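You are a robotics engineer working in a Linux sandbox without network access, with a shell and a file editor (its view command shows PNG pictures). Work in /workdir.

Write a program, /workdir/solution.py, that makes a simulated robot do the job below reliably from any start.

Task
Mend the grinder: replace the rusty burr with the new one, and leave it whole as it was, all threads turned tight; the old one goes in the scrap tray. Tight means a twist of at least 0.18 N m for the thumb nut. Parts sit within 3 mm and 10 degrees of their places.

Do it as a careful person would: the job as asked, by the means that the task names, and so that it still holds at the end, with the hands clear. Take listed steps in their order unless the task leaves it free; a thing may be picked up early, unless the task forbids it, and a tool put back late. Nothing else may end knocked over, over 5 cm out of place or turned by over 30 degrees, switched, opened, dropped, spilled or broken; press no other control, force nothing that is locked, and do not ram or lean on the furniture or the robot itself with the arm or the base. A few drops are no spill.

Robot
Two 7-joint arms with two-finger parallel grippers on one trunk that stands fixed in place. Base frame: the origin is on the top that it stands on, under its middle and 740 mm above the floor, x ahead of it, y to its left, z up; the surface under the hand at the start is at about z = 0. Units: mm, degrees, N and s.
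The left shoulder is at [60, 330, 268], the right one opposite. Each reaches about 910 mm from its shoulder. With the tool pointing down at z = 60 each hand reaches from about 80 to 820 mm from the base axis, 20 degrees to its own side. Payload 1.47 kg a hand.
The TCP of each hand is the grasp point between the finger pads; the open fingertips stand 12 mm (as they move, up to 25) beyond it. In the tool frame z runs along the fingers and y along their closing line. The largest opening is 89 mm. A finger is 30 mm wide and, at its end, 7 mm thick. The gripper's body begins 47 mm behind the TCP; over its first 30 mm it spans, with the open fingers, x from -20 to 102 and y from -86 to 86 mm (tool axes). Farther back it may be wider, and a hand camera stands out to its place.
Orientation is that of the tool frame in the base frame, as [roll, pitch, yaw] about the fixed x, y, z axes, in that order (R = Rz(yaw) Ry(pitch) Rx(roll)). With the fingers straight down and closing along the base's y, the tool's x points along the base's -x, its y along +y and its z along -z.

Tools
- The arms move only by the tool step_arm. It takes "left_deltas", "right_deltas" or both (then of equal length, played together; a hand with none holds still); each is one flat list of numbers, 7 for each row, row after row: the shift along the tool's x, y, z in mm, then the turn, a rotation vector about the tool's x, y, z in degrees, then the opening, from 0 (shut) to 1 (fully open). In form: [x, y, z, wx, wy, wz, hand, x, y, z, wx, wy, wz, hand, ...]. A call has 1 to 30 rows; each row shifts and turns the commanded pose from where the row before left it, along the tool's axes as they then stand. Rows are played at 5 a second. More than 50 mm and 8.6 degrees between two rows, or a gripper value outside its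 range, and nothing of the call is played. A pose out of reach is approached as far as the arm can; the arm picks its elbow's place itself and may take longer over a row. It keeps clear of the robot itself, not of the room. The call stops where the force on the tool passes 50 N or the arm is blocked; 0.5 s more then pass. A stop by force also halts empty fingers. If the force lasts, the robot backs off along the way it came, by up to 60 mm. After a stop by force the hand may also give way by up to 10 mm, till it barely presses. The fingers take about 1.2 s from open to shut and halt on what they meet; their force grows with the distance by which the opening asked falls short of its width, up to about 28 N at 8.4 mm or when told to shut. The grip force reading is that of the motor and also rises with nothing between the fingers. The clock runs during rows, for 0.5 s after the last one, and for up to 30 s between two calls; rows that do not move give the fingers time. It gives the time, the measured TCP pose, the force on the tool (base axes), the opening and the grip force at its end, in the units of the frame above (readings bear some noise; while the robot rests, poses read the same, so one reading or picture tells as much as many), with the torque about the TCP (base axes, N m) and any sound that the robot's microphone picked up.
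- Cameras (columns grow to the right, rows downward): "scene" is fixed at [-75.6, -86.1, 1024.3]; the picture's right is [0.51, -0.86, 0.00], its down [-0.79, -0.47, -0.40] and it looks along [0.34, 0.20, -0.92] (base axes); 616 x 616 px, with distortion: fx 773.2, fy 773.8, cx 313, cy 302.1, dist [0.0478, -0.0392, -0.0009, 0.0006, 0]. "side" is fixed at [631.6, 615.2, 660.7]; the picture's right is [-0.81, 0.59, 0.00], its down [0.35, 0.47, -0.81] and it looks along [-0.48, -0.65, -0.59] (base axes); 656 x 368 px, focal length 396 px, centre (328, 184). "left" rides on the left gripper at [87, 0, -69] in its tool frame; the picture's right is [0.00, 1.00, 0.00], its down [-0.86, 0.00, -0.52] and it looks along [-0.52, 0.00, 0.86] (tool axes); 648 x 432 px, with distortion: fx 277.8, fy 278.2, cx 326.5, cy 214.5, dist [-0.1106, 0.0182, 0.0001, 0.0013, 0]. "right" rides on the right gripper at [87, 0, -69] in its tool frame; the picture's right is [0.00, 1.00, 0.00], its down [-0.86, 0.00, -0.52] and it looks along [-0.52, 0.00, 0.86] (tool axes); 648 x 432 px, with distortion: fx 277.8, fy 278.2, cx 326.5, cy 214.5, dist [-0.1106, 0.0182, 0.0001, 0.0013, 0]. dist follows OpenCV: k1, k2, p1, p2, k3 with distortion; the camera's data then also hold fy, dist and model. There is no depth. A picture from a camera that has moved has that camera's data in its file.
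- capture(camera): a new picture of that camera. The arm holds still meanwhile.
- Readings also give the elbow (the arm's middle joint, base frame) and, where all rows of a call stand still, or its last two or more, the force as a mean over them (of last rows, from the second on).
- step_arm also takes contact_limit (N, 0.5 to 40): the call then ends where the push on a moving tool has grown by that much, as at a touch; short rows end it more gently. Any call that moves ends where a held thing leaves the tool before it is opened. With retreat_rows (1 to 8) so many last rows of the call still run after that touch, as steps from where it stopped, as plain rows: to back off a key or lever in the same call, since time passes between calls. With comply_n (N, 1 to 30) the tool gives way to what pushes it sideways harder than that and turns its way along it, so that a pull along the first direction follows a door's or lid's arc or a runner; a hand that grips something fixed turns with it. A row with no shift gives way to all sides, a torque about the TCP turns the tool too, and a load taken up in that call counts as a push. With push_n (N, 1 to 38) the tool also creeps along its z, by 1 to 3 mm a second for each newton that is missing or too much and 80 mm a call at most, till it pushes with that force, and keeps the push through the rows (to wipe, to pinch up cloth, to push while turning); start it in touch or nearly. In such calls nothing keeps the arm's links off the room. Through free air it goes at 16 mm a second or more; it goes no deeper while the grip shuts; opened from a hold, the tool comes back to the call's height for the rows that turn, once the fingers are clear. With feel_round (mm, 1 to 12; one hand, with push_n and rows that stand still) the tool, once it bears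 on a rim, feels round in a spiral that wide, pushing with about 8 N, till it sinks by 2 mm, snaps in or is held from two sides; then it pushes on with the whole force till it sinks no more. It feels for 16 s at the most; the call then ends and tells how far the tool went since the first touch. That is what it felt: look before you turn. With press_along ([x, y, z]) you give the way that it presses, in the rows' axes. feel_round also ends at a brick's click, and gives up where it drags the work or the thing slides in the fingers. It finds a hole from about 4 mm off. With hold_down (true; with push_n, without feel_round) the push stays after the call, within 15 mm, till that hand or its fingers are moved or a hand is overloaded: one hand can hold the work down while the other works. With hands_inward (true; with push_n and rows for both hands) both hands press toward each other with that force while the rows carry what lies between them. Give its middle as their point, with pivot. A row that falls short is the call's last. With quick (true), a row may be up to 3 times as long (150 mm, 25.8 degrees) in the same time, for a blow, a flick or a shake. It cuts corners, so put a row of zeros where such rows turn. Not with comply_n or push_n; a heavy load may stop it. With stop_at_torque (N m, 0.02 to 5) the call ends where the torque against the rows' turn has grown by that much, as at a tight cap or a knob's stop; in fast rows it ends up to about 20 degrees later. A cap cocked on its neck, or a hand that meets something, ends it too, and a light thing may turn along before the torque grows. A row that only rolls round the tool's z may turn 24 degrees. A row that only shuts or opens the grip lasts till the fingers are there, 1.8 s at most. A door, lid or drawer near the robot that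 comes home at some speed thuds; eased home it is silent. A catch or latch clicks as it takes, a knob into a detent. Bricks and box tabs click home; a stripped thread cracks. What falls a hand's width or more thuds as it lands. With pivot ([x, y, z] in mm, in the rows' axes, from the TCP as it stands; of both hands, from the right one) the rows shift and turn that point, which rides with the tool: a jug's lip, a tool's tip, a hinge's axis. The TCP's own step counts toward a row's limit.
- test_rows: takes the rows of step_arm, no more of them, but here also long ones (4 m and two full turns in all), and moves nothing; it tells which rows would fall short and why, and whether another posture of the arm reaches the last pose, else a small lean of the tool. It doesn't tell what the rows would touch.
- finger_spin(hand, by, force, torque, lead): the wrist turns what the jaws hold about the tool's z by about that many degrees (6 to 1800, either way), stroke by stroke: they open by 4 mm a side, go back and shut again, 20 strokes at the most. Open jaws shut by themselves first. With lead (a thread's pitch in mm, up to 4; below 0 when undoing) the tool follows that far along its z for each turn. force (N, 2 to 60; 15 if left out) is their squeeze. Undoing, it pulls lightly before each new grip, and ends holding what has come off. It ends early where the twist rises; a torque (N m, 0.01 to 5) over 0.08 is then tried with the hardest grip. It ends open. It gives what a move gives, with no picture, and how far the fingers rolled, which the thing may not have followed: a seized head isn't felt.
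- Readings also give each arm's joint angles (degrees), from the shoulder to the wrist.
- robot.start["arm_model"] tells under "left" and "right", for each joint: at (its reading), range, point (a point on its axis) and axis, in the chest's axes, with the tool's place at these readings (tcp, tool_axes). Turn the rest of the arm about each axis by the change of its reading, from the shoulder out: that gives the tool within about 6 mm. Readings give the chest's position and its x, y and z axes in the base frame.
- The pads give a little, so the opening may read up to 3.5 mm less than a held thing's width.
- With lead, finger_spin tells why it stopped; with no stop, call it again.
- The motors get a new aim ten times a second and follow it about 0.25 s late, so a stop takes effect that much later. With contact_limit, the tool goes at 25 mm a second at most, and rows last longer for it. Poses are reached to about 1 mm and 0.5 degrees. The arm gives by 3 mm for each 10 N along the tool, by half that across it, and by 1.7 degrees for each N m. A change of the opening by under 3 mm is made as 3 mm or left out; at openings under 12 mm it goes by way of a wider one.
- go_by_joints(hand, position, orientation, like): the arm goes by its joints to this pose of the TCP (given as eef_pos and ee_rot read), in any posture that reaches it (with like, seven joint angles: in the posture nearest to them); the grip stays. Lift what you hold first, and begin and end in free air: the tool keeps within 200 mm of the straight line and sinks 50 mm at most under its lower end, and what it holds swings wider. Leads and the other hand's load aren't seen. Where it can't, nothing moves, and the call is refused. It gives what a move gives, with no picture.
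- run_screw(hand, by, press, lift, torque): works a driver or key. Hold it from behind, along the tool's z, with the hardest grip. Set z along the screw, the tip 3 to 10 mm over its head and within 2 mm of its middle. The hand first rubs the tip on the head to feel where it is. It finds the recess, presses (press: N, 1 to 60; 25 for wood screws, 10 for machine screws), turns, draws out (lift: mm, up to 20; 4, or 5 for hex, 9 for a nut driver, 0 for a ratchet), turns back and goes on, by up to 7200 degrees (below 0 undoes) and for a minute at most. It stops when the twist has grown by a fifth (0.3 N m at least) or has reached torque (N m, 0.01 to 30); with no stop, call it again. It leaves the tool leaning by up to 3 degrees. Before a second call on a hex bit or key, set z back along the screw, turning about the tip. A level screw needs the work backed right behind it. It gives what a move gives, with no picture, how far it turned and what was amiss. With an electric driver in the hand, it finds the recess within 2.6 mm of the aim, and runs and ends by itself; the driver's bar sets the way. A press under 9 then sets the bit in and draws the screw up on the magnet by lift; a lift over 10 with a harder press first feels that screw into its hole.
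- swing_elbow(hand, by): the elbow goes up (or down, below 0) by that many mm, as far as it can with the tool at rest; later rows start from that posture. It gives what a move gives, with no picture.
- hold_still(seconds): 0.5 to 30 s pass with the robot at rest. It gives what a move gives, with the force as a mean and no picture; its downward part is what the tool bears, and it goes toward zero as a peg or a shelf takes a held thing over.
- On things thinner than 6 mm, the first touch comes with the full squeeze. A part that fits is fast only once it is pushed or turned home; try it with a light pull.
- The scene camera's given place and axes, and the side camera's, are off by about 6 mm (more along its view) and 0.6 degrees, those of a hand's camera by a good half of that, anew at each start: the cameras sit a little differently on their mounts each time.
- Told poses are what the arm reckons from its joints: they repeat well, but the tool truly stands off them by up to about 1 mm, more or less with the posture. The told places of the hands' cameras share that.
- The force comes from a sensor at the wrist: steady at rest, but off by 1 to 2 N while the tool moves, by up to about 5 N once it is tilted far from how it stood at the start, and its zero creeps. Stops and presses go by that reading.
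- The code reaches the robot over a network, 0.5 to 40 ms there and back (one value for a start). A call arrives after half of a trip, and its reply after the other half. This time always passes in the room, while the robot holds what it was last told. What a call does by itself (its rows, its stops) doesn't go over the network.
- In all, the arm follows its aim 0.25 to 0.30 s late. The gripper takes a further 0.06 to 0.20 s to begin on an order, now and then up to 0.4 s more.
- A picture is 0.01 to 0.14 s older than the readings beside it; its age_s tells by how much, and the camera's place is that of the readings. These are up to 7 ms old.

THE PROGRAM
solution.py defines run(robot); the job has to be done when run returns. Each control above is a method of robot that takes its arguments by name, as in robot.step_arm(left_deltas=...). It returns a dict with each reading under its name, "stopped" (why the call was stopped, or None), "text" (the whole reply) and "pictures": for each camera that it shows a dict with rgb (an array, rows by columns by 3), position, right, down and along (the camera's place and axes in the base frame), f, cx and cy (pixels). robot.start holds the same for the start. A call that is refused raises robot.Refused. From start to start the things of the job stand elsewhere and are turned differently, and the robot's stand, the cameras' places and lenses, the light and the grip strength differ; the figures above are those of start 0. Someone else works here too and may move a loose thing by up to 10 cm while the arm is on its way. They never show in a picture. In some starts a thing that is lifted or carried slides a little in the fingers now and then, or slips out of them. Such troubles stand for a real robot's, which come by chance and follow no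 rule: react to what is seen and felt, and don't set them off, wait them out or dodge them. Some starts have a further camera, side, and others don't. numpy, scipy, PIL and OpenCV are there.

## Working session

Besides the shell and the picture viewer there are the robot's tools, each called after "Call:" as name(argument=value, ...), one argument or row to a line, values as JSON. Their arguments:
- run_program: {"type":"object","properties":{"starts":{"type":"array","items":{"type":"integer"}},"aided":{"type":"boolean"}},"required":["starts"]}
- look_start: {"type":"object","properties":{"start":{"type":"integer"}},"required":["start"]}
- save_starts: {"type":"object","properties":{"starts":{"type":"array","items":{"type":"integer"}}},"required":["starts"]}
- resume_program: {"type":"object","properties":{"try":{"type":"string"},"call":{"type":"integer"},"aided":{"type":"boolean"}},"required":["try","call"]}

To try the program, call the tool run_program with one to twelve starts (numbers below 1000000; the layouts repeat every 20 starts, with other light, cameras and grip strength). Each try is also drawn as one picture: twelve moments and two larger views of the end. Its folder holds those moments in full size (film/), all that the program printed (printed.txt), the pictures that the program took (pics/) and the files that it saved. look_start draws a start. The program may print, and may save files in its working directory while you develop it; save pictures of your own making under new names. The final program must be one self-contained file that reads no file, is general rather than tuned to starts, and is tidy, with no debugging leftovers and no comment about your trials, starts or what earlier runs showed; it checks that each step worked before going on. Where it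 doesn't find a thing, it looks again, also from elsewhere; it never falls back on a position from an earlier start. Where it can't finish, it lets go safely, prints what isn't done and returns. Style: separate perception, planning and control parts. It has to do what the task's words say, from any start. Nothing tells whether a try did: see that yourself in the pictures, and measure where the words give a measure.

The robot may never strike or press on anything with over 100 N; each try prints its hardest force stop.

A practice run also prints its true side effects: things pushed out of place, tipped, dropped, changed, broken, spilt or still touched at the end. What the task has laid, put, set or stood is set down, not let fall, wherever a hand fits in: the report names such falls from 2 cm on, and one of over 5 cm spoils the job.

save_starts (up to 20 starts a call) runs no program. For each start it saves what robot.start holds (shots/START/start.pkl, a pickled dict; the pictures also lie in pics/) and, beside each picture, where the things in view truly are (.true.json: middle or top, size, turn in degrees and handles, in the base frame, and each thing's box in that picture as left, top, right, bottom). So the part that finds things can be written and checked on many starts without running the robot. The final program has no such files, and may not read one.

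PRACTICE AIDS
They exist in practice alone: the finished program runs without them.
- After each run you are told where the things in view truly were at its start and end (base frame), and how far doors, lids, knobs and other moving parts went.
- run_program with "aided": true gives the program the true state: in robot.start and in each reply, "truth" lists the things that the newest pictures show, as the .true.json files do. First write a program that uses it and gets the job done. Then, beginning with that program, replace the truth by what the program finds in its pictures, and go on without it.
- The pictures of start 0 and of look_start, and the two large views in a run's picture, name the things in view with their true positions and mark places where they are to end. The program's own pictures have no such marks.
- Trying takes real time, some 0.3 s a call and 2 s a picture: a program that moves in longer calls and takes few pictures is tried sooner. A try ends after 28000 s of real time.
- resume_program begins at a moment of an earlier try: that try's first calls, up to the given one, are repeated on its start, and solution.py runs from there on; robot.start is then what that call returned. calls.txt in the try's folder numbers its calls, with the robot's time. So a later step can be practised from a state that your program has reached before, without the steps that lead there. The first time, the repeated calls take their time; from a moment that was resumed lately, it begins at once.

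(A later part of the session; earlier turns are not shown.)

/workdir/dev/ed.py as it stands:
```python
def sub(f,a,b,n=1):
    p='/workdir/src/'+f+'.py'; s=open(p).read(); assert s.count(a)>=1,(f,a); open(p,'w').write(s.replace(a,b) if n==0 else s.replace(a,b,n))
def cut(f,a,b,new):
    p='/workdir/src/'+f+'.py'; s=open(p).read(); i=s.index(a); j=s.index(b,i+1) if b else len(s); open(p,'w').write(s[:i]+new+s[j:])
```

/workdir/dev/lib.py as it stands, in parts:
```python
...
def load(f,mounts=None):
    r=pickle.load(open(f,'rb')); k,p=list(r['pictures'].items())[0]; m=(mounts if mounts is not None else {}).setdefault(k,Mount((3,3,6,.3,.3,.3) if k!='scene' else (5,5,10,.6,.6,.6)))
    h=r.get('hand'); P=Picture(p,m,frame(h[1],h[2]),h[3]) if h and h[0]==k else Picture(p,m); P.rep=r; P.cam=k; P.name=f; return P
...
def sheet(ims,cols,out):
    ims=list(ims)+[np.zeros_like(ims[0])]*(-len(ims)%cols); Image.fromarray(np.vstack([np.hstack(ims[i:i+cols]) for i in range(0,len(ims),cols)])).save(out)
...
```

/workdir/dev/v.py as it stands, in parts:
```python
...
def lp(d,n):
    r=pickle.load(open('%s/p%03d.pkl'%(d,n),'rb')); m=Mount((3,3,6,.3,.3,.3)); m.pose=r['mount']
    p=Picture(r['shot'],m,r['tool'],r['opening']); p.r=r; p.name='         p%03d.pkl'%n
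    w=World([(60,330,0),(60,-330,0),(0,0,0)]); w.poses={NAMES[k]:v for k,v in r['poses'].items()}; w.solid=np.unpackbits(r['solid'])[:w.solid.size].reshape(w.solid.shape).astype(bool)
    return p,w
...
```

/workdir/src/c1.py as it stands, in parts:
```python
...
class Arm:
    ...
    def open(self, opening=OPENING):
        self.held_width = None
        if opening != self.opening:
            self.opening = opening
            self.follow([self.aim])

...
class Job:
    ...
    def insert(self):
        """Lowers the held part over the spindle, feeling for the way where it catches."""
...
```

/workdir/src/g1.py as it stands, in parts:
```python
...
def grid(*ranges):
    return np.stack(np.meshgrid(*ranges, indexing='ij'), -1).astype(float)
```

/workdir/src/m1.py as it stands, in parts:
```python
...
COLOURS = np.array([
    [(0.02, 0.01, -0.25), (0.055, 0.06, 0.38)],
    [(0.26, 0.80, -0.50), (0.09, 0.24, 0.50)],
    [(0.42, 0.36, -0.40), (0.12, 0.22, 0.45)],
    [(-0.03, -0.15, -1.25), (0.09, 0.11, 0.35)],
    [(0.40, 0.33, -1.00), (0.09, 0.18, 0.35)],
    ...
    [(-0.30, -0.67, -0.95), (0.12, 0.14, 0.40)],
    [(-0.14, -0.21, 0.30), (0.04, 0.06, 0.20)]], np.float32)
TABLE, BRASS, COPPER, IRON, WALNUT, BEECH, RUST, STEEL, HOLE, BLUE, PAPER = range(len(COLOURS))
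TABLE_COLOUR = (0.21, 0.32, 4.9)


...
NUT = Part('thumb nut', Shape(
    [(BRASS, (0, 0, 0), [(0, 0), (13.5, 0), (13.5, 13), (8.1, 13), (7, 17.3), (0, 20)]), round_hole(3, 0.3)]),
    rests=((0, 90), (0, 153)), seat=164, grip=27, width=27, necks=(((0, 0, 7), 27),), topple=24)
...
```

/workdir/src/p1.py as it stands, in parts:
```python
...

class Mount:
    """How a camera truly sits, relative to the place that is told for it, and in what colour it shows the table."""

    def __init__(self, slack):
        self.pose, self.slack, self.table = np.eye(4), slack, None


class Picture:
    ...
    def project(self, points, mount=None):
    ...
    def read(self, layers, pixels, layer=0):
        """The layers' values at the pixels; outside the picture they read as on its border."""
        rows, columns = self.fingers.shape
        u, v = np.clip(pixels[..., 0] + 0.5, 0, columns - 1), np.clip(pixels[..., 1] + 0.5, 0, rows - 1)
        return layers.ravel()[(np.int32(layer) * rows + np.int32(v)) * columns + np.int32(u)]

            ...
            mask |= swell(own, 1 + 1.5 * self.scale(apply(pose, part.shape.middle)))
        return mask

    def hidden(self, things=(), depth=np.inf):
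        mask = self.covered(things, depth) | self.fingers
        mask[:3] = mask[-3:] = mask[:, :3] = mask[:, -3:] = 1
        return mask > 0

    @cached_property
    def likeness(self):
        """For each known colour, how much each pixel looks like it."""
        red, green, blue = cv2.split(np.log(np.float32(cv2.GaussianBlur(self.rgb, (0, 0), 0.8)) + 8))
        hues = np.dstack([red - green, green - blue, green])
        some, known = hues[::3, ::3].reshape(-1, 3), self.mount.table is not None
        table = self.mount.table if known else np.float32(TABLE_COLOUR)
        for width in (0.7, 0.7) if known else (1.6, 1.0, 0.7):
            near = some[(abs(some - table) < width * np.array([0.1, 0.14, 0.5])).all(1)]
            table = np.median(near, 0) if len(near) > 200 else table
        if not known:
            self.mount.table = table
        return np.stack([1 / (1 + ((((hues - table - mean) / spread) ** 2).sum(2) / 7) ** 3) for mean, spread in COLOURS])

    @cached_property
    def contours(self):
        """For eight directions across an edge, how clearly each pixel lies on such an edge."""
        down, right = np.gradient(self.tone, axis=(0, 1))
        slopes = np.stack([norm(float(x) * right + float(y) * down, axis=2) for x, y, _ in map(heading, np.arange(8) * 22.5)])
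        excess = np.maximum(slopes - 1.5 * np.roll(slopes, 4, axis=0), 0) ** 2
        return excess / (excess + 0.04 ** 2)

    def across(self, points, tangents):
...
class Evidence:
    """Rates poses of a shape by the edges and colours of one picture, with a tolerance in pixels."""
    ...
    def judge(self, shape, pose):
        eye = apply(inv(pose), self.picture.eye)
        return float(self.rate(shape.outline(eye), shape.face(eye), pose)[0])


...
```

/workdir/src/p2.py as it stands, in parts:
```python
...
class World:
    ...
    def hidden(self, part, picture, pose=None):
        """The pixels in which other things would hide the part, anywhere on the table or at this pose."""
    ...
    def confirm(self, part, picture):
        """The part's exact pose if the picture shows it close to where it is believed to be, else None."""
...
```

```bash
cd /workdir && python - <<'E'
exec(open('/workdir/dev/ed.py').read())
cut('p1',"    @cached_property\n    def likeness","    @cached_property\n    def contours",'''    @cached_property
    def likeness(self):
        """For each known colour, how much each pixel looks like it."""
        red, green, blue = cv2.split(np.log(np.float32(cv2.GaussianBlur(self.rgb, (0, 0), 0.8)) + 8))
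        hues = np.dstack([red - green, green - blue, green])
        if self.mount.table is None:
            pixels = self.project(grid(np.arange(70, 380, 6), np.arange(-400, 400, 6), [0]).reshape(-1, 3))
            columns, rows = np.int32(pixels[~self.read(self.hidden(), pixels)]).T
            self.mount.table = commonest(hues[rows, columns], np.median(hues[rows, columns], 0), (1.6, 1.0, 0.7))
        hues -= commonest(hues[::3, ::3].reshape(-1, 3), self.mount.table, (0.7, 0.7))
        likeness = np.stack([1 / (1 + ((((hues - mean) / spread) ** 2).sum(2) / 7) ** 3) for mean, spread in COLOURS])
        likeness[BRASS] = np.maximum(likeness[BRASS], likeness[GLINT])
        return likeness

''')
sub('p1','''class Mount:
''','''def commonest(hues, guess, widths):
    """Moves a guessed colour to the middle of those that are like it."""
    for width in widths:
        near = hues[(abs(hues - guess) < width * np.array([0.1, 0.14, 0.5])).all(1)]
        guess = np.median(near, 0) if len(near) > 200 else guess
    return guess


class Mount:
''')
sub('m1','''    [(-0.14, -0.21, 0.30), (0.04, 0.06, 0.20)]], np.float32)
TABLE, BRASS, COPPER, IRON, WALNUT, BEECH, RUST, STEEL, HOLE, BLUE, PAPER = range(len(COLOURS))
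TABLE_COLOUR = (0.21, 0.32, 4.9)
''','''    [(-0.14, -0.21, 0.30), (0.04, 0.06, 0.20)],
    [(0.00, 0.35, 0.35), (0.07, 0.11, 0.20)]], np.float32)
TABLE, BRASS, COPPER, IRON, WALNUT, BEECH, RUST, STEEL, HOLE, BLUE, PAPER, GLINT = range(len(COLOURS))
''')
E
cat > dev/t10.py <<'E'
import sys; sys.path.insert(0,'/workdir/dev')
from v import *
def hues(p):
    red, green, blue = cv2.split(np.log(np.float32(cv2.GaussianBlur(p.rgb, (0, 0), 0.8)) + 8))
    return np.dstack([red - green, green - blue, green])
d=glob.glob('/workdir/runs/027_start29*')[0]
p2,_=lp(d,2); p2.likeness; print('table',p2.mount.table)
for n,pts in ((23,dict(a=(312,210),b=(335,225),t=(300,100))),(39,dict(a=(310,210),b=(335,222))),(24,dict(a=(318,133),b=(330,141),t=(300,100)))):
    p,w=lp(d,n); p.mount.table=p2.mount.table; lk=p.likeness; h=hues(p)
    for k,(u,v) in pts.items(): print(n,k,p.rgb[v,u],(h[v,u]-p2.mount.table).round(2),lk[:,v,u].round(2))
    if n!=24: print(Evidence(p,w.hidden(NUT,p,w.poses[NUT]),1).judge(NUT.shape,w.poses[NUT]), w.confirm(NUT,p) is not None)
for d in sorted(glob.glob('/workdir/runs/02[4-7]*')):
    r=[]
    for n in (1,2):
        p,_=lp(d,n); p.likeness; r.append(p.mount.table.round(2))
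    print(d,*r)
E
python dev/t10.py; cat dev/t9.py dev/t8.py
```

```text
table [0.20382786 0.32652187 4.934474  ]
23 a [236 193  87] [-0.01  0.42  0.37] [0.   1.   0.08 0.   0.01 0.01 0.   0.03 0.03 0.   0.   1.  ]
23 b [220 173  72] [0.03 0.5  0.26] [0.   0.97 0.12 0.   0.01 0.02 0.   0.02 0.04 0.   0.   0.97]
23 t [143 118  84] [-0.02 -0.01 -0.09] [1.   0.11 0.07 0.11 0.01 0.01 0.   1.   0.13 0.01 0.03 0.11]
0.687766742343193 True
39 a [251 199  84] [0.02 0.48 0.4 ] [0.   0.98 0.11 0.   0.01 0.02 0.   0.02 0.04 0.   0.   0.98]
39 b [240 187  78] [0.04 0.49 0.34] [0.   0.96 0.14 0.   0.01 0.03 0.   0.02 0.04 0.   0.   0.96]
0.711666161865431 True
24 a [234 186  79] [0.02 0.46 0.33] [0.   1.   0.1  0.   0.01 0.02 0.   0.03 0.04 0.   0.   1.  ]
24 b [221 172  72] [0.04 0.48 0.26] [0.   0.99 0.13 0.   0.01 0.03 0.   0.03 0.04 0.   0.   0.99]
24 t [154 123  84] [ 0.01  0.02 -0.05] [1.   0.15 0.09 0.09 0.01 0.01 0.01 1.   0.13 0.01 0.01 0.15]
/workdir/runs/024_start0 [0.19 0.31 4.92] [0.17 0.31 4.67]
/workdir/runs/025_start20 [0.26 0.38 4.91] [0.21 0.33 5.  ]
/workdir/runs/025_start21 [0.19 0.31 4.93] [0.22 0.32 4.8 ]
/workdir/runs/026_start22 [0.19 0.28 4.91] [0.2  0.31 4.88]
/workdir/runs/026_start23 [0.25 0.38 4.97] [0.24 0.34 4.95]
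/workdir/runs/026_start24 [0.16 0.31 4.86] [0.18 0.29 4.86]
/workdir/runs/026_start25 [0.2  0.35 4.98] [0.18 0.29 4.93]
/workdir/runs/026_start26 [0.21 0.32 5.06] [0.2  0.32 4.96]
/workdir/runs/026_start27 [0.17 0.32 4.96] [0.2  0.33 4.75]
/workdir/runs/026_start28 [0.24 0.31 4.93] [0.15 0.24 4.97]
/workdir/runs/026_start29 [0.22 0.35 4.92] [0.21 0.33 4.93]
/workdir/runs/027_start24 [0.16 0.31 4.86] [0.17 0.29 4.86]
/workdir/runs/027_start25 [0.2  0.35 4.98] [0.18 0.29 4.93]
/workdir/runs/027_start28 [0.24 0.31 4.93] [0.15 0.24 4.98]
/workdir/runs/027_start29 [0.22 0.35 4.92] [0.2  0.33 4.93]
/workdir/runs/027_start30 [0.23 0.33 4.93] [0.21 0.31 5.15]
/workdir/runs/027_start31 [0.22 0.31 4.91] [0.22 0.31 4.69]
/workdir/runs/027_start32 [0.16 0.3  5.01] [0.18 0.28 4.91]
/workdir/runs/027_start33 [0.22 0.34 4.88] [0.5  0.46 4.81]
/workdir/runs/027_start34 [0.18 0.29 4.96] [0.19 0.26 4.79]
/workdir/runs/027_start35 [0.18 0.32 5.02] [0.2  0.31 4.91]
import sys; sys.path.insert(0,'/workdir/dev')
from v import *
for d in sorted(sum([glob.glob('runs/'+a+'*') for a in sys.argv[1:]],[])):
    p7,w7=lp(d,7); T=lp(d,6)[0].r['truth']; ps=[lp(d,n)[0] for n in range(1,7)]; m=p7.mount; sm=Mount((6,6,10,.6,.6,.6))
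    for p in ps: p.mount=m
    ps[0].mount=sm; sc=ps[0]
    w=World([(60,330,0),(60,-330,0),(0,0,0)]); w.poses={BODY:w7.poses[BODY]}; w.poses.update({q:w.seat(q) for q in (OLD_BURR,*COVER)})
    fit(w.grinder().shape,w.poses[BODY],[(sc,sc.hidden())],[.01]*6,20,sm)
    t0=time.time(); L=find_leaflet([(p,p.hidden(w.things())) for p in ps])
    t=p7.r['truth']['grinder leaflet']; B=frame((*t['centre'][:2],0),turn(UP,t['yaw']))
    o='%s leaflet err %s %.1fs'%(d[-2:],(inv(B)@L)[:3,3].round(),time.time()-t0)+' t%.0f y%.1f'%(tilt_of(L),bearing((inv(B)@L)[:,0]))
    w.poses[LEAFLET]=L
    for p in ps[:2]: w.carve(p)
    for part,n in ((TRAY,'scrap tray'),(NEW_BURR,'new burr')):
        t0=time.time(); r,pose=w.agreed(part,ps); t=T.get(n) or p7.r['truth'][n]; c=t.get('centre') or t['top']
        o+=' | %.2f e%.0f %.0fs'%(r,norm(pose[:2,3]-c[:2]) if pose is not None else -1,time.time()-t0)
        if part is TRAY: w.poses[TRAY]=pose
    w.posts=np.vstack([w.posts,c[:2]]); r,pose=w.agreed(NEW_BURR,ps); o+=' false %.2f %s'%(r,pose[:2,3].round() if pose is not None else '')
    print(o,flush=True)
exec(open('/workdir/dev/lib.py').read())
rows=[]
for d in sorted(glob.glob('runs/023_*'))+sorted(glob.glob('runs/021_*')):
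    M,G,G0=calib(d)
    fs=sorted(glob.glob(d+'/*lost*.pkl'))
    for i,f in enumerate(fs):
        k=next((g[:-4].split('_')[-1] for g in fs[i:] if not g.endswith('lost.pkl')),None)
        if not k: continue
        p=load(f,M)
        if p.cam=='scene': continue
        tt=load([g for g in fs if g.endswith(k+'.pkl')][0]).rep['all'][N[k]]; c=np.array(tt['centre'],float)
        if c[2]>50: continue
        things=[(grinder_with((LID,) if k in('nut','crank') else ()),G),(TRAY,true_pose(p.rep['all']['scrap tray'],'tray'))]
        places=grid(np.arange(40,440,4),np.arange(-300,420,4),[0]).reshape(-1,3); places=places[norm(places[:,:2]-c[:2],axis=1)<200]
        R=search(PARTS[k],p,p.hidden(things),places,resting_poses(PARTS[k]))
        e=[norm(apply(P,PARTS[k].shape.middle)-c) for s,P in R]
        rows.append((k,max([s for (s,P),x in zip(R,e) if x<=25]+[0]),max([s for (s,P),x in zip(R,e) if x>25]+[0]),R and e[0]<25 and abs(tilt_of(R[0][1])-tt['tilt'])<25))
for k in PARTS:
    r=[x for x in rows if x[0]==k]
    if r: print(k,len(r),'true',np.percentile([x[1] for x in r],[10,30,50,90]).round(2),'false',np.percentile([x[2] for x in r],[50,90,100]).round(2),'right',np.mean([bool(x[3]) for x in r]).round(2))
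```

Call:
save_starts(
  starts=[100,101,102,103,104,105,106,107,108,109,110,111,112,113,114,115,116,117,118,119],
)

```text
shots/100: start.pkl, pics/000_scene.true.json, pics/000_right.true.json, pics/000_left.true.json, pics/000_side.true.json
shots/101: start.pkl, pics/000_scene.true.json, pics/000_right.true.json, pics/000_left.true.json, pics/000_side.true.json
shots/102: start.pkl, pics/000_scene.true.json, pics/000_right.true.json, pics/000_left.true.json, pics/000_side.true.json
shots/103: start.pkl, pics/000_scene.true.json, pics/000_right.true.json, pics/000_left.true.json, pics/000_side.true.json
shots/104: start.pkl, pics/000_scene.true.json, pics/000_right.true.json, pics/000_left.true.json, pics/000_side.true.json
shots/105: start.pkl, pics/000_scene.true.json, pics/000_right.true.json, pics/000_left.true.json, pics/000_side.true.json
shots/106: start.pkl, pics/000_scene.true.json, pics/000_right.true.json, pics/000_left.true.json, pics/000_side.true.json
shots/107: start.pkl, pics/000_scene.true.json, pics/000_right.true.json, pics/000_left.true.json, pics/000_side.true.json
shots/108: start.pkl, pics/000_scene.true.json, pics/000_right.true.json, pics/000_left.true.json, pics/000_side.true.json
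shots/109: start.pkl, pics/000_scene.true.json, pics/000_right.true.json, pics/000_left.true.json, pics/000_side.true.json
shots/110: start.pkl, pics/000_scene.true.json, pics/000_right.true.json, pics/000_left.true.json, pics/000_side.true.json
shots/111: start.pkl, pics/000_scene.true.json, pics/000_right.true.json, pics/000_left.true.json, pics/000_side.true.json
shots/112: start.pkl, pics/000_scene.true.json, pics/000_right.true.json, pics/000_left.true.json, pics/000_side.true.json
shots/113: start.pkl, pics/000_scene.true.json, pics/000_right.true.json, pics/000_left.true.json, pics/000_side.true.json
shots/114: start.pkl, pics/000_scene.true.json, pics/000_right.true.json, pics/000_left.true.json, pics/000_side.true.json
shots/115: start.pkl, pics/000_scene.true.json, pics/000_right.true.json, pics/000_left.true.json, pics/000_side.true.json
shots/116: start.pkl, pics/000_scene.true.json, pics/000_right.true.json, pics/000_left.true.json, pics/000_side.true.json
shots/117: start.pkl, pics/000_scene.true.json, pics/000_right.true.json, pics/000_left.true.json, pics/000_side.true.json
shots/118: start.pkl, pics/000_scene.true.json, pics/000_right.true.json, pics/000_left.true.json, pics/000_side.true.json
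shots/119: start.pkl, pics/000_scene.true.json, pics/000_right.true.json, pics/000_left.true.json, pics/000_side.true.json
```

Call:
save_starts(
  starts=[120,121,122,123,124,125,126,127,128,129,130,131,132,133,134,135,136,137,138,139],
)

```text
shots/120: start.pkl, pics/000_scene.true.json, pics/000_right.true.json, pics/000_left.true.json, pics/000_side.true.json
shots/121: start.pkl, pics/000_scene.true.json, pics/000_right.true.json, pics/000_left.true.json, pics/000_side.true.json
shots/122: start.pkl, pics/000_scene.true.json, pics/000_right.true.json, pics/000_left.true.json, pics/000_side.true.json
shots/123: start.pkl, pics/000_scene.true.json, pics/000_right.true.json, pics/000_left.true.json, pics/000_side.true.json
shots/124: start.pkl, pics/000_scene.true.json, pics/000_right.true.json, pics/000_left.true.json, pics/000_side.true.json
shots/125: start.pkl, pics/000_scene.true.json, pics/000_right.true.json, pics/000_left.true.json, pics/000_side.true.json
shots/126: start.pkl, pics/000_scene.true.json, pics/000_right.true.json, pics/000_left.true.json, pics/000_side.true.json
shots/127: start.pkl, pics/000_scene.true.json, pics/000_right.true.json, pics/000_left.true.json, pics/000_side.true.json
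shots/128: start.pkl, pics/000_scene.true.json, pics/000_right.true.json, pics/000_left.true.json, pics/000_side.true.json
shots/129: start.pkl, pics/000_scene.true.json, pics/000_right.true.json, pics/000_left.true.json, pics/000_side.true.json
shots/130: start.pkl, pics/000_scene.true.json, pics/000_right.true.json, pics/000_left.true.json, pics/000_side.true.json
shots/131: start.pkl, pics/000_scene.true.json, pics/000_right.true.json, pics/000_left.true.json, pics/000_side.true.json
shots/132: start.pkl, pics/000_scene.true.json, pics/000_right.true.json, pics/000_left.true.json, pics/000_side.true.json
shots/133: start.pkl, pics/000_scene.true.json, pics/000_right.true.json, pics/000_left.true.json, pics/000_side.true.json
shots/134: start.pkl, pics/000_scene.true.json, pics/000_right.true.json, pics/000_left.true.json, pics/000_side.true.json
shots/135: start.pkl, pics/000_scene.true.json, pics/000_right.true.json, pics/000_left.true.json, pics/000_side.true.json
shots/136: start.pkl, pics/000_scene.true.json, pics/000_right.true.json, pics/000_left.true.json, pics/000_side.true.json
shots/137: start.pkl, pics/000_scene.true.json, pics/000_right.true.json, pics/000_left.true.json, pics/000_side.true.json
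shots/138: start.pkl, pics/000_scene.true.json, pics/000_right.true.json, pics/000_left.true.json, pics/000_side.true.json
shots/139: start.pkl, pics/000_scene.true.json, pics/000_right.true.json, pics/000_left.true.json, pics/000_side.true.json
```

Call:
save_starts(
  starts=[140,141,142,143,144,145,146,147,148,149,150,151,152,153,154,155,156,157,158,159],
)

```text
shots/140: start.pkl, pics/000_scene.true.json, pics/000_right.true.json, pics/000_left.true.json, pics/000_side.true.json
shots/141: start.pkl, pics/000_scene.true.json, pics/000_right.true.json, pics/000_left.true.json, pics/000_side.true.json
shots/142: start.pkl, pics/000_scene.true.json, pics/000_right.true.json, pics/000_left.true.json, pics/000_side.true.json
shots/143: start.pkl, pics/000_scene.true.json, pics/000_right.true.json, pics/000_left.true.json, pics/000_side.true.json
shots/144: start.pkl, pics/000_scene.true.json, pics/000_right.true.json, pics/000_left.true.json, pics/000_side.true.json
shots/145: start.pkl, pics/000_scene.true.json, pics/000_right.true.json, pics/000_left.true.json, pics/000_side.true.json
shots/146: start.pkl, pics/000_scene.true.json, pics/000_right.true.json, pics/000_left.true.json, pics/000_side.true.json
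shots/147: start.pkl, pics/000_scene.true.json, pics/000_right.true.json, pics/000_left.true.json, pics/000_side.true.json
shots/148: start.pkl, pics/000_scene.true.json, pics/000_right.true.json, pics/000_left.true.json, pics/000_side.true.json
shots/149: start.pkl, pics/000_scene.true.json, pics/000_right.true.json, pics/000_left.true.json, pics/000_side.true.json
shots/150: start.pkl, pics/000_scene.true.json, pics/000_right.true.json, pics/000_left.true.json, pics/000_side.true.json
shots/151: start.pkl, pics/000_scene.true.json, pics/000_right.true.json, pics/000_left.true.json, pics/000_side.true.json
shots/152: start.pkl, pics/000_scene.true.json, pics/000_right.true.json, pics/000_left.true.json, pics/000_side.true.json
shots/153: start.pkl, pics/000_scene.true.json, pics/000_right.true.json, pics/000_left.true.json, pics/000_side.true.json
shots/154: start.pkl, pics/000_scene.true.json, pics/000_right.true.json, pics/000_left.true.json, pics/000_side.true.json
shots/155: start.pkl, pics/000_scene.true.json, pics/000_right.true.json, pics/000_left.true.json, pics/000_side.true.json
shots/156: start.pkl, pics/000_scene.true.json, pics/000_right.true.json, pics/000_left.true.json, pics/000_side.true.json
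shots/157: start.pkl, pics/000_scene.true.json, pics/000_right.true.json, pics/000_left.true.json, pics/000_side.true.json
shots/158: start.pkl, pics/000_scene.true.json, pics/000_right.true.json, pics/000_left.true.json, pics/000_side.true.json
shots/159: start.pkl, pics/000_scene.true.json, pics/000_right.true.json, pics/000_left.true.json, pics/000_side.true.json
```

```bash
cd /workdir && sed -i 's/\[(0.00, 0.35, 0.35), (0.07, 0.11, 0.20)\]/[(0.01, 0.46, 0.33), (0.06, 0.10, 0.20)]/' src/m1.py && cat > dev/t11.py <<'E'
import sys; sys.path.insert(0,'/workdir/dev')
from lib import *
ims={'right':[],'scene':[]}
for s in range(100,160):
    st=pickle.load(open('shots/%d/start.pkl'%s,'rb')); o='%d'%s
    for k in ('scene','right','left'):
        p=Picture(st['pictures'][k],Mount(0)); p.likeness
        o+=' %s %s'%(k[0],p.mount.table.round(2))
        if k in ims: ims[k].append(cv2.putText(cv2.resize(p.rgb,(162,108) if k=='right' else (150,150),interpolation=cv2.INTER_AREA),str(s),(2,12),0,.4,(255,255,0)))
    print(o)
sheet(ims['right'],10,'/tmp/a.png'); sheet(ims['scene'],10,'/tmp/b.png')
E
python dev/t11.py
```

```text
100 s [0.18 0.32 5.02] r [0.21 0.31 5.02] l [0.17 0.33 4.98]
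101 s [0.19 0.28 4.96] r [0.2  0.29 5.02] l [0.17 0.29 4.98]
102 s [0.23 0.34 5.02] r [0.2  0.31 5.08] l [0.21 0.34 4.95]
103 s [0.24 0.33 4.83] r [0.24 0.33 4.9 ] l [0.22 0.28 5.08]
104 s [0.16 0.32 4.93] r [0.15 0.29 4.94] l [0.21 0.33 4.86]
105 s [0.18 0.3  4.91] r [0.28 0.37 4.94] l [0.28 0.36 4.9 ]
106 s [0.21 0.31 5.09] r [0.21 0.32 4.89] l [0.19 0.29 4.87]
107 s [0.21 0.32 4.89] r [0.14 0.29 5.02] l [0.17 0.31 4.83]
108 s [0.18 0.29 4.96] r [0.2  0.3  4.91] l [0.2  0.32 4.85]
109 s [0.19 0.29 4.94] r [0.16 0.27 4.91] l [0.2  0.29 4.88]
110 s [0.17 0.28 4.99] r [0.2  0.3  4.91] l [0.21 0.31 4.96]
111 s [0.23 0.33 4.85] r [0.21 0.33 4.95] l [0.21 0.31 4.76]
112 s [0.21 0.33 4.83] r [0.2  0.32 4.8 ] l [0.17 0.26 4.91]
113 s [0.19 0.32 4.84] r [0.28 0.36 4.93] l [0.21 0.31 4.83]
114 s [0.22 0.3  4.96] r [0.25 0.29 4.84] l [0.22 0.29 4.88]
115 s [0.16 0.26 4.88] r [0.2  0.29 4.87] l [0.24 0.32 4.89]
116 s [0.16 0.3  5.  ] r [0.21 0.32 4.88] l [0.19 0.32 4.93]
117 s [0.17 0.27 4.74] r [0.2  0.3  4.74] l [0.21 0.3  4.81]
118 s [0.17 0.3  4.76] r [0.22 0.33 4.74] l [0.22 0.33 4.75]
119 s [0.18 0.29 4.97] r [0.18 0.29 4.96] l [0.19 0.3  5.01]
120 s [0.23 0.35 5.04] r [0.22 0.35 5.12] l [0.23 0.38 4.92]
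121 s [0.21 0.31 4.96] r [0.17 0.3  4.89] l [0.2  0.3  4.97]
122 s [0.15 0.27 4.85] r [0.2  0.32 5.05] l [0.19 0.31 5.18]
123 s [0.22 0.32 4.9 ] r [0.17 0.29 4.84] l [0.17 0.29 5.04]
124 s [0.19 0.3  4.91] r [0.21 0.32 4.89] l [0.2  0.29 4.92]
125 s [0.18 0.3  4.9 ] r [0.14 0.31 5.02] l [0.19 0.28 4.85]
126 s [0.16 0.29 4.95] r [0.24 0.33 4.99] l [0.21 0.32 4.83]
127 s [0.2  0.34 4.84] r [0.22 0.34 4.88] l [0.25 0.36 4.88]
128 s [0.19 0.29 5.15] r [0.2  0.31 5.06] l [0.19 0.3  5.02]
129 s [0.2  0.32 4.94] r [0.21 0.35 5.04] l [0.24 0.36 4.89]
130 s [0.15 0.31 4.99] r [0.18 0.32 4.94] l [0.2  0.35 4.9 ]
131 s [0.2  0.3  4.89] r [0.22 0.32 4.87] l [0.09 0.26 4.86]
132 s [0.2  0.36 4.91] r [0.21 0.32 5.09] l [0.24 0.36 4.86]
133 s [0.19 0.33 4.86] r [0.21 0.33 4.88] l [0.19 0.33 4.91]
134 s [0.19 0.34 4.97] r [0.13 0.31 5.  ] l [0.21 0.36 4.97]
135 s [0.19 0.32 4.95] r [0.19 0.32 4.84] l [0.19 0.31 4.93]
136 s [0.17 0.31 4.93] r [0.18 0.29 4.92] l [0.19 0.32 5.09]
137 s [0.16 0.27 4.98] r [0.18 0.29 4.78] l [0.07 0.22 4.85]
138 s [0.21 0.34 4.94] r [0.23 0.32 4.92] l [0.21 0.35 4.93]
139 s [0.17 0.29 4.87] r [0.17 0.3  5.03] l [0.15 0.28 5.11]
140 s [0.23 0.31 5.  ] r [0.23 0.33 5.05] l [0.2  0.31 4.93]
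141 s [0.22 0.33 4.89] r [0.18 0.3  5.  ] l [0.19 0.3  4.91]
142 s [0.23 0.32 4.99] r [0.21 0.32 5.  ] l [0.23 0.3  4.98]
143 s [0.22 0.34 4.84] r [0.18 0.32 4.84] l [0.24 0.35 4.83]
144 s [0.21 0.33 4.83] r [0.16 0.29 4.8 ] l [0.22 0.32 4.88]
145 s [0.24 0.32 4.91] r [0.2  0.31 4.91] l [0.23 0.32 4.84]
146 s [0.21 0.3  4.99] r [0.17 0.26 4.93] l [0.2  0.31 5.15]
147 s [0.19 0.33 4.96] r [0.25 0.35 5.04] l [0.21 0.34 4.93]
148 s [0.21 0.35 4.93] r [0.19 0.33 4.91] l [0.21 0.35 4.82]
149 s [0.17 0.31 4.96] r [0.18 0.31 4.89] l [0.21 0.32 4.85]
150 s [0.18 0.33 4.93] r [0.23 0.38 4.77] l [0.21 0.36 4.89]
151 s [0.22 0.34 4.9 ] r [0.27 0.38 4.74] l [0.21 0.34 5.06]
152 s [0.24 0.35 4.99] r [0.19 0.34 5.18] l [0.23 0.36 5.04]
153 s [0.21 0.33 4.84] r [0.2  0.34 4.78] l [0.18 0.31 4.84]
154 s [0.24 0.31 4.93] r [0.21 0.29 4.84] l [0.22 0.3  4.74]
155 s [0.14 0.27 4.99] r [0.16 0.29 5.  ] l [0.22 0.33 4.95]
156 s [0.18 0.31 4.88] r [0.19 0.35 4.87] l [0.19 0.34 4.76]
157 s [0.22 0.34 4.98] r [0.21 0.34 4.84] l [0.21 0.34 4.96]
158 s [0.18 0.3  5.02] r [0.24 0.34 4.94] l [0.17 0.33 5.14]
159 s [0.21 0.31 4.91] r [0.24 0.33 4.86] l [0.22 0.34 4.97]
```

View /tmp/a.png

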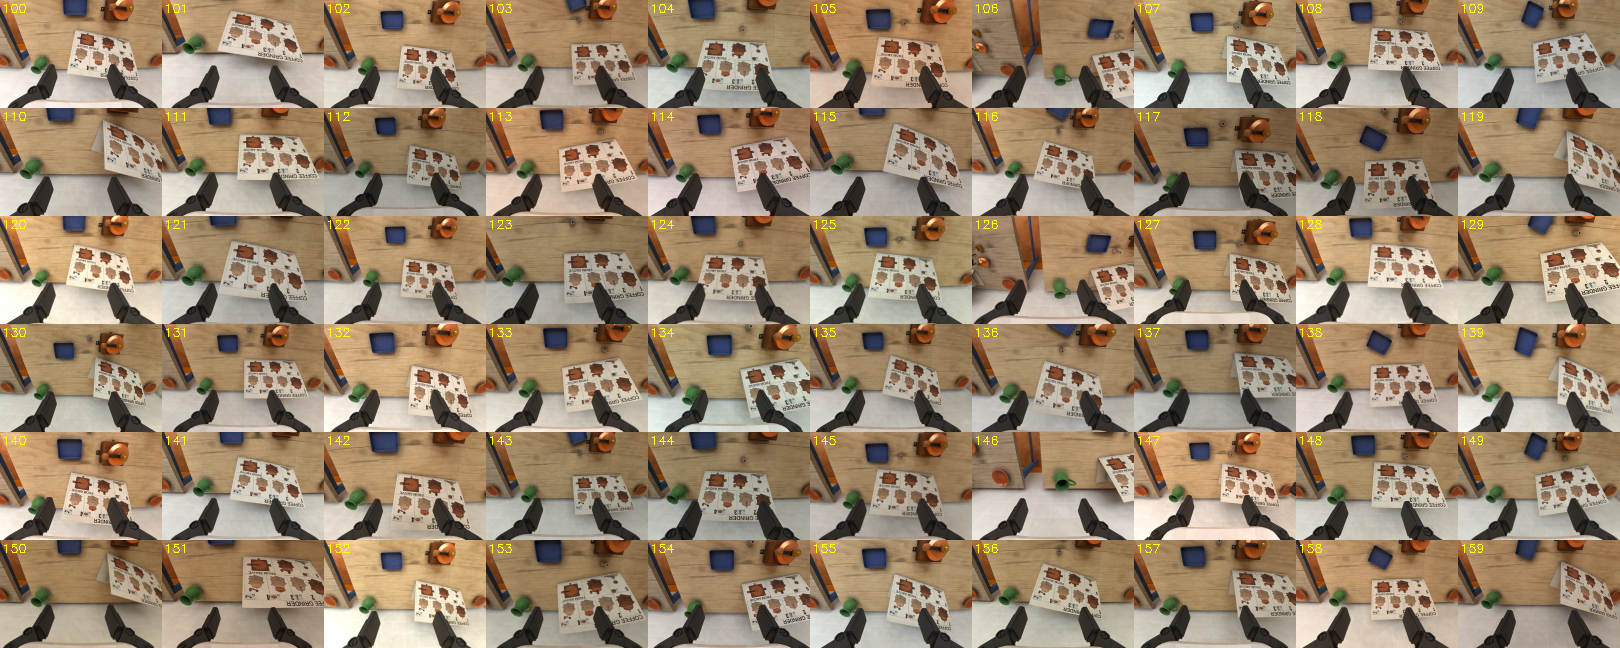

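View /tmp/b.png

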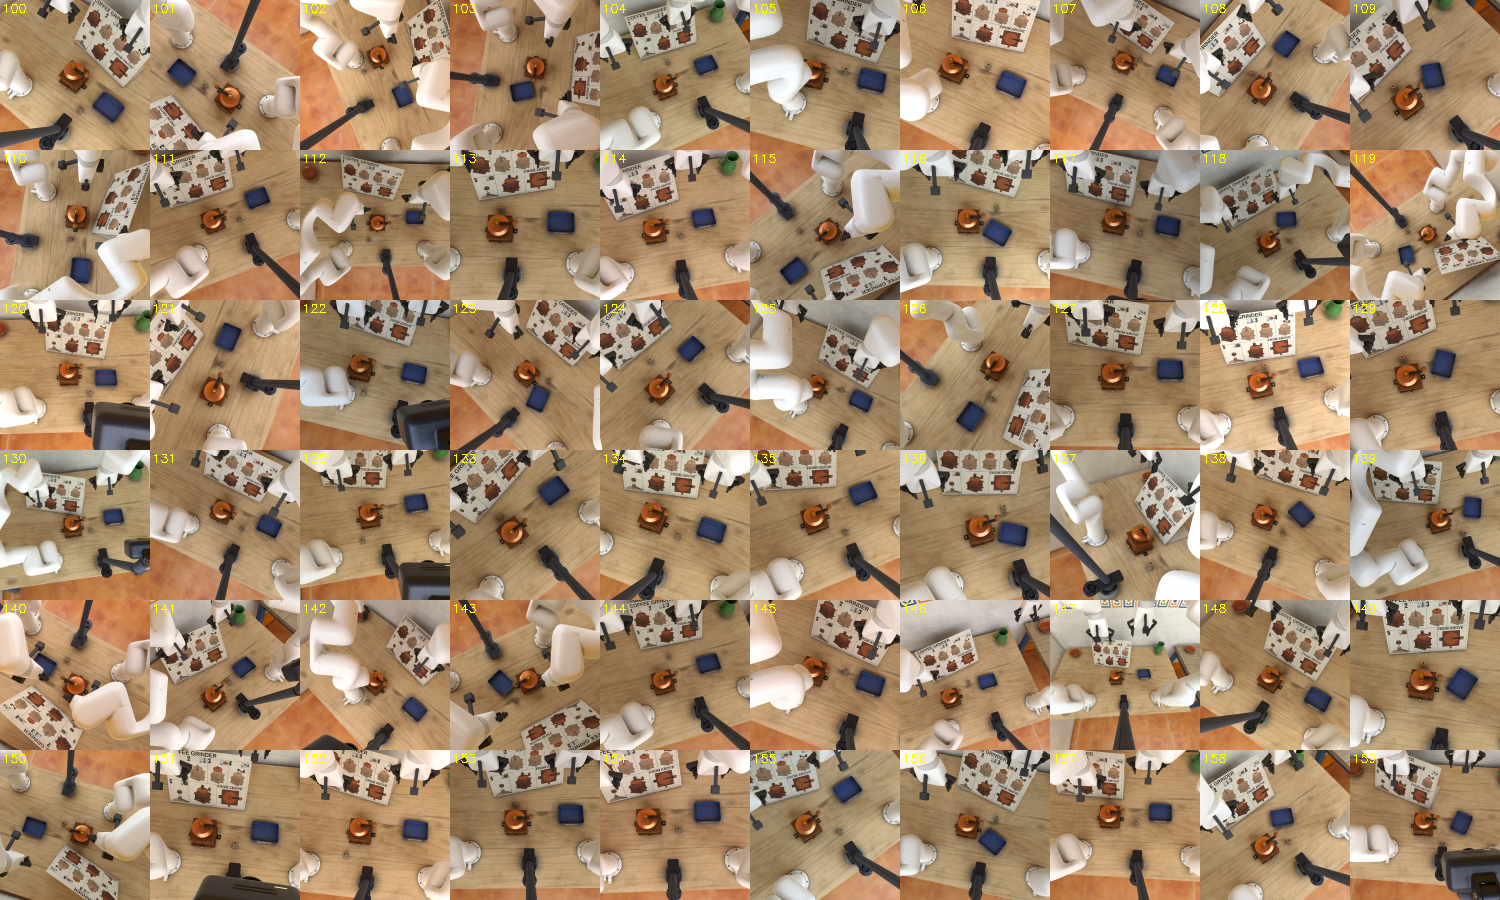

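Call:
save_starts(
  starts=[33],
)

```text
shots/33: start.pkl, pics/000_scene.true.json, pics/000_right.true.json, pics/000_left.true.json, pics/000_side.true.json
```

```bash
cd /workdir && cat > dev/t12.py <<'E'
import sys; sys.path.insert(0,'/workdir/dev')
from v import *
st=pickle.load(open('shots/33/start.pkl','rb'))
for k in ('scene','right','left'):
    p=Picture(st['pictures'][k],Mount(0)); p.likeness; print(k,p.mount.table.round(2))
for d in ('027_start33','027_start29','027_start30'):
    d=glob.glob('runs/'+d+'*')[0]; o=''
    for n in range(1,len(glob.glob(d+'/p*.pkl'))+1):
        p,_=lp(d,n)
        try: p.likeness; o+='%d:%s '%(n,' '.join('%.2f'%v for v in p.mount.table))
        except Exception as e: o+='%d:ERR '%n
    print(o)
E
python dev/t12.py
```

```text
scene [0.22 0.33 4.88]
right [0.5  0.47 4.88]
left [0.21 0.33 4.92]
1:0.22 0.34 4.88 2:0.50 0.46 4.81 3:0.49 0.46 4.91 4:0.51 0.47 4.86 5:0.50 0.47 4.86 6:0.49 0.46 4.88 7:0.49 0.46 4.79 8:0.49 0.45 4.92 9:0.50 0.46 4.88 10:0.49 0.46 4.85 11:0.49 0.44 4.87 12:0.48 0.44 4.89 13:0.49 0.46 4.91 14:0.50 0.46 4.80 15:0.50 0.47 4.78 16:0.50 0.46 4.84 17:0.50 0.46 4.93 18:0.50 0.45 4.84 19:0.50 0.47 4.93 20:0.50 0.45 4.78 21:0.50 0.47 4.84 22:0.50 0.45 4.77 23:0.50 0.47 4.90 24:0.50 0.45 4.90 25:0.44 0.25 3.78 26:nan nan nan 27:0.50 0.46 4.86 28:0.51 0.47 4.73 29:0.50 0.46 4.90 30:0.22 0.34 4.88 31:0.49 0.45 4.87 32:0.50 0.46 4.86 33:0.49 0.46 4.82 34:0.50 0.46 4.91 35:0.50 0.45 4.84 36:0.50 0.46 4.84 37:0.49 0.46 4.91 38:0.50 0.46 4.84 39:0.50 0.47 4.85 40:0.50 0.47 4.88 41:0.51 0.48 4.80 42:0.50 0.46 4.90 43:0.22 0.34 4.88 44:0.49 0.45 4.87 45:0.50 0.46 4.93 46:0.50 0.46 4.79 47:0.50 0.46 4.89 48:0.50 0.46 4.80 49:0.50 0.46 4.98 50:0.50 0.46 4.91 51:0.49 0.45 4.86 52:0.49 0.45 4.92 53:0.50 0.46 4.82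 54:nan nan nan 55:0.45 0.25 3.78 56:0.50 0.47 4.81 57:0.50 0.46 4.84 58:0.51 0.46 4.80 59:0.50 0.47 4.86 60:0.49 0.46 4.92 61:0.51 0.47 4.86 62:0.35 0.21 5.22 63:0.50 0.47 4.88 64:0.50 0.46 4.89 65:0.22 0.34 4.88 66:0.49 0.45 4.95 67:0.50 0.46 4.88 68:0.49 0.45 4.96 69:0.50 0.46 4.92 70:0.50 0.45 4.82 71:0.45 0.26 3.71 72:nan nan nan 73:0.50 0.47 4.88 74:0.50 0.45 4.80 75:0.50 0.47 4.74 76:0.50 0.45 4.82 77:nan nan nan 78:0.44 0.25 3.83 
1:0.22 0.35 4.92 2:0.20 0.33 4.93 3:0.20 0.32 4.97 4:0.21 0.33 4.81 5:0.22 0.34 4.88 6:0.20 0.32 4.85 7:0.21 0.33 4.93 8:0.20 0.33 4.91 9:0.21 0.33 4.84 10:0.21 0.33 4.92 11:0.22 0.34 4.80 12:0.21 0.33 4.80 13:0.20 0.32 4.87 14:0.18 0.30 5.09 15:0.18 0.29 5.06 16:0.20 0.31 4.88 17:0.20 0.32 4.96 18:0.20 0.31 4.88 19:0.22 0.33 4.93 20:0.22 0.34 4.88 21:0.20 0.32 4.84 22:0.21 0.33 4.89 23:0.20 0.32 4.88 24:0.22 0.34 4.87 25:0.20 0.33 4.88 26:0.20 0.32 4.94 27:0.22 0.33 4.81 28:0.23 0.34 4.69 29:0.22 0.33 4.83 30:0.21 0.34 4.80 31:0.20 0.32 4.91 32:0.21 0.33 4.91 33:0.22 0.34 4.85 34:0.20 0.31 4.90 35:0.22 0.34 4.84 36:0.20 0.32 4.89 37:0.21 0.33 4.91 38:0.22 0.34 4.84 39:0.20 0.32 4.96 40:0.21 0.34 4.91 41:0.21 0.33 4.79 42:0.21 0.33 4.86 43:0.20 0.32 4.88 44:0.22 0.34 4.89 45:0.20 0.32 4.91 46:0.23 0.35 4.85 47:0.56 0.63 3.85 48:0.19 0.29 4.98 49:0.19 0.29 4.91 50:0.20 0.32 4.96 51:0.19 0.31 5.01 52:0.22 0.34 4.84 53:0.67 0.79 3.95 54:0.28 0.35 3.64 55:0.22 0.34 4.80 56:0.52 0.53 3.91 57:0.18 0.29 5.12 58:0.21 0.33 4.88 
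1:0.23 0.33 4.93 2:0.21 0.31 5.15 3:0.20 0.31 5.14 4:0.20 0.32 5.05 5:0.21 0.32 5.14 6:0.20 0.30 5.19 7:0.20 0.31 5.21 8:0.20 0.31 5.12 9:0.20 0.31 5.02 10:0.20 0.31 5.02 11:-0.12 -0.37 4.49 12:-0.12 -0.36 4.49 13:0.20 0.31 5.14 14:0.20 0.31 5.14 15:0.20 0.31 5.06 16:-0.11 -0.35 4.34 17:0.21 0.32 5.14 18:0.20 0.31 5.15 19:0.20 0.31 5.16 20:0.21 0.32 5.15 21:0.20 0.31 5.11 
numpy/_core/fromnumeric.py:3860: RuntimeWarning: Mean of empty slice.
  return _methods._mean(a, axis=axis, dtype=dtype,
numpy/_core/_methods.py:136: RuntimeWarning: invalid value encountered in divide
  ret = um.true_divide(
```

```bash
cd /workdir && grep -h "RAISED" runs/02[4-7]*/log.txt | sed 's/.*RAISED//; s/[0-9]\+/N/g' | sort | uniq -c | sort -rn | cut -c1-260; grep -h "test:" runs/02[4-7]*/log.txt | sed 's/.*(row/(row/; s/[0-9]\+/N/g' | cut -c1-90 | sort | uniq -c | sort -rn | head; for d in runs/027*; do echo $d $(tail -1 $d/printed.txt); done; cat > dev/t13.py <<'E'
import sys; sys.path.insert(0,'/workdir/dev')
from lib import *
R={}
for d in glob.glob('shots/*'):
    st=pickle.load(open(d+'/start.pkl','rb'))
    for k in ('scene','right','left'):
        g=np.float32(st['pictures'][k]['rgb']).mean(2)
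        a=abs(g-cv2.GaussianBlur(g,(0,0),1)); b=abs(cv2.GaussianBlur(g,(0,0),1)-cv2.GaussianBlur(g,(0,0),3))
        R.setdefault(k=='scene',[]).append((np.percentile(a,99.5)/np.percentile(b,99.5),np.median(a),g.mean(),g.shape,d+k))
for k,r in R.items():
    for i in range(3):
        r.sort(key=lambda x:x[i]); print(k,i,[('%.2f'%x[i],x[4][6:]) for x in r[:3]+r[len(r)//2:][:1]+r[-3:]])
    print(set(x[3] for x in r))
E
python dev/t13.py
```

```text
     41  Mishap('it slipped from the fingers')
     21  Mishap('the arm was stopped (out of reach)')
      7  Mishap('it is not where it was')
      6  Mishap('it is not to be seen')
      5  Mishap('the arm was stopped (stopped in row N (right hand): the force on the tool passed its limit at N N (the readings are from after the stop); the commanded pose is now the measured one)')
      3  Mishap('it did not stay where it was set down')
   3551 (row N: the arm would meet the robot's body; short by N.N mm and N.N degrees; no clear pos
   1821 (row N: the arm would meet the robot's body; short by N.N mm and N.N degrees; another post
    335 (row N: the arm would meet the other arm; short by N.N mm and N.N degrees; another posture
    233 (row N: the arm would meet the other arm; short by N.N mm and N.N degrees; no clear postur
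    208 (row N: the arm is stretched; short by N.N mm and N.N degrees; no clear posture reaches th
     80 (row N: the arm is stretched; short by N.N mm and N.N degrees; another posture of the arm 
     10 (row N: joint N, N at its end (N is at the shoulder); short by N.N mm and N.N degrees; no 
      4 (row N: joint N, N at its end (N is at the shoulder); short by N.N mm and N.N degrees; ano
      1 (row N: joint N at its end (N is at the shoulder); short by N.N mm and N.N degrees; no cle
runs/027_start24 t 458 real 554 cpu 37 pics 21 tests 93
runs/027_start25 t 649 real 761 cpu 55 pics 44 tests 168
runs/027_start28 t 433 real 546 cpu 35 pics 21 tests 93
runs/027_start29 t 663 real 754 cpu 61 pics 58 tests 147
runs/027_start30 t 424 real 529 cpu 34 pics 21 tests 93
runs/027_start31 t 564 real 706 cpu 48 pics 38 tests 251
runs/027_start32 t 481 real 613 cpu 41 pics 27 tests 101
runs/027_start33 t 883 real 3273 cpu 334 pics 78 tests 5212
runs/027_start34 t 468 real 587 cpu 36 pics 22 tests 95
runs/027_start35 t 450 real 548 cpu 35 pics 21 tests 93
True 0 [('0.62', '9scene'), ('0.63', '109scene'), ('0.66', '118scene'), ('0.89', '151scene'), ('1.09', '141scene'), ('1.10', '146scene'), ('1.13', '150scene')]
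True 1 [('0.52', '142scene'), ('0.55', '131scene'), ('0.57', '8scene'), ('0.90', '11scene'), ('1.42', '134scene'), ('1.45', '109scene'), ('1.48', '126scene')]
True 2 [('114.67', '122scene'), ('118.54', '117scene'), ('120.11', '3scene'), ('136.90', '107scene'), ('158.19', '1scene'), ('169.80', '128scene'), ('175.44', '13scene')]
{(616, 616)}
False 0 [('0.40', '6right'), ('0.43', '138right'), ('0.43', '121left'), ('0.71', '112right'), ('1.02', '12left'), ('1.07', '7right'), ('1.08', '5right')]
False 1 [('0.49', '6right'), ('0.50', '125left'), ('0.52', '2left'), ('0.87', '136left'), ('1.48', '145left'), ('1.52', '107right'), ('1.54', '138left')]
False 2 [('99.04', '2left'), ('102.91', '117right'), ('103.45', '118right'), ('128.39', '145left'), ('161.78', '120right'), ('162.21', '158left'), ('166.10', '152right')]
{(432, 648)}
```

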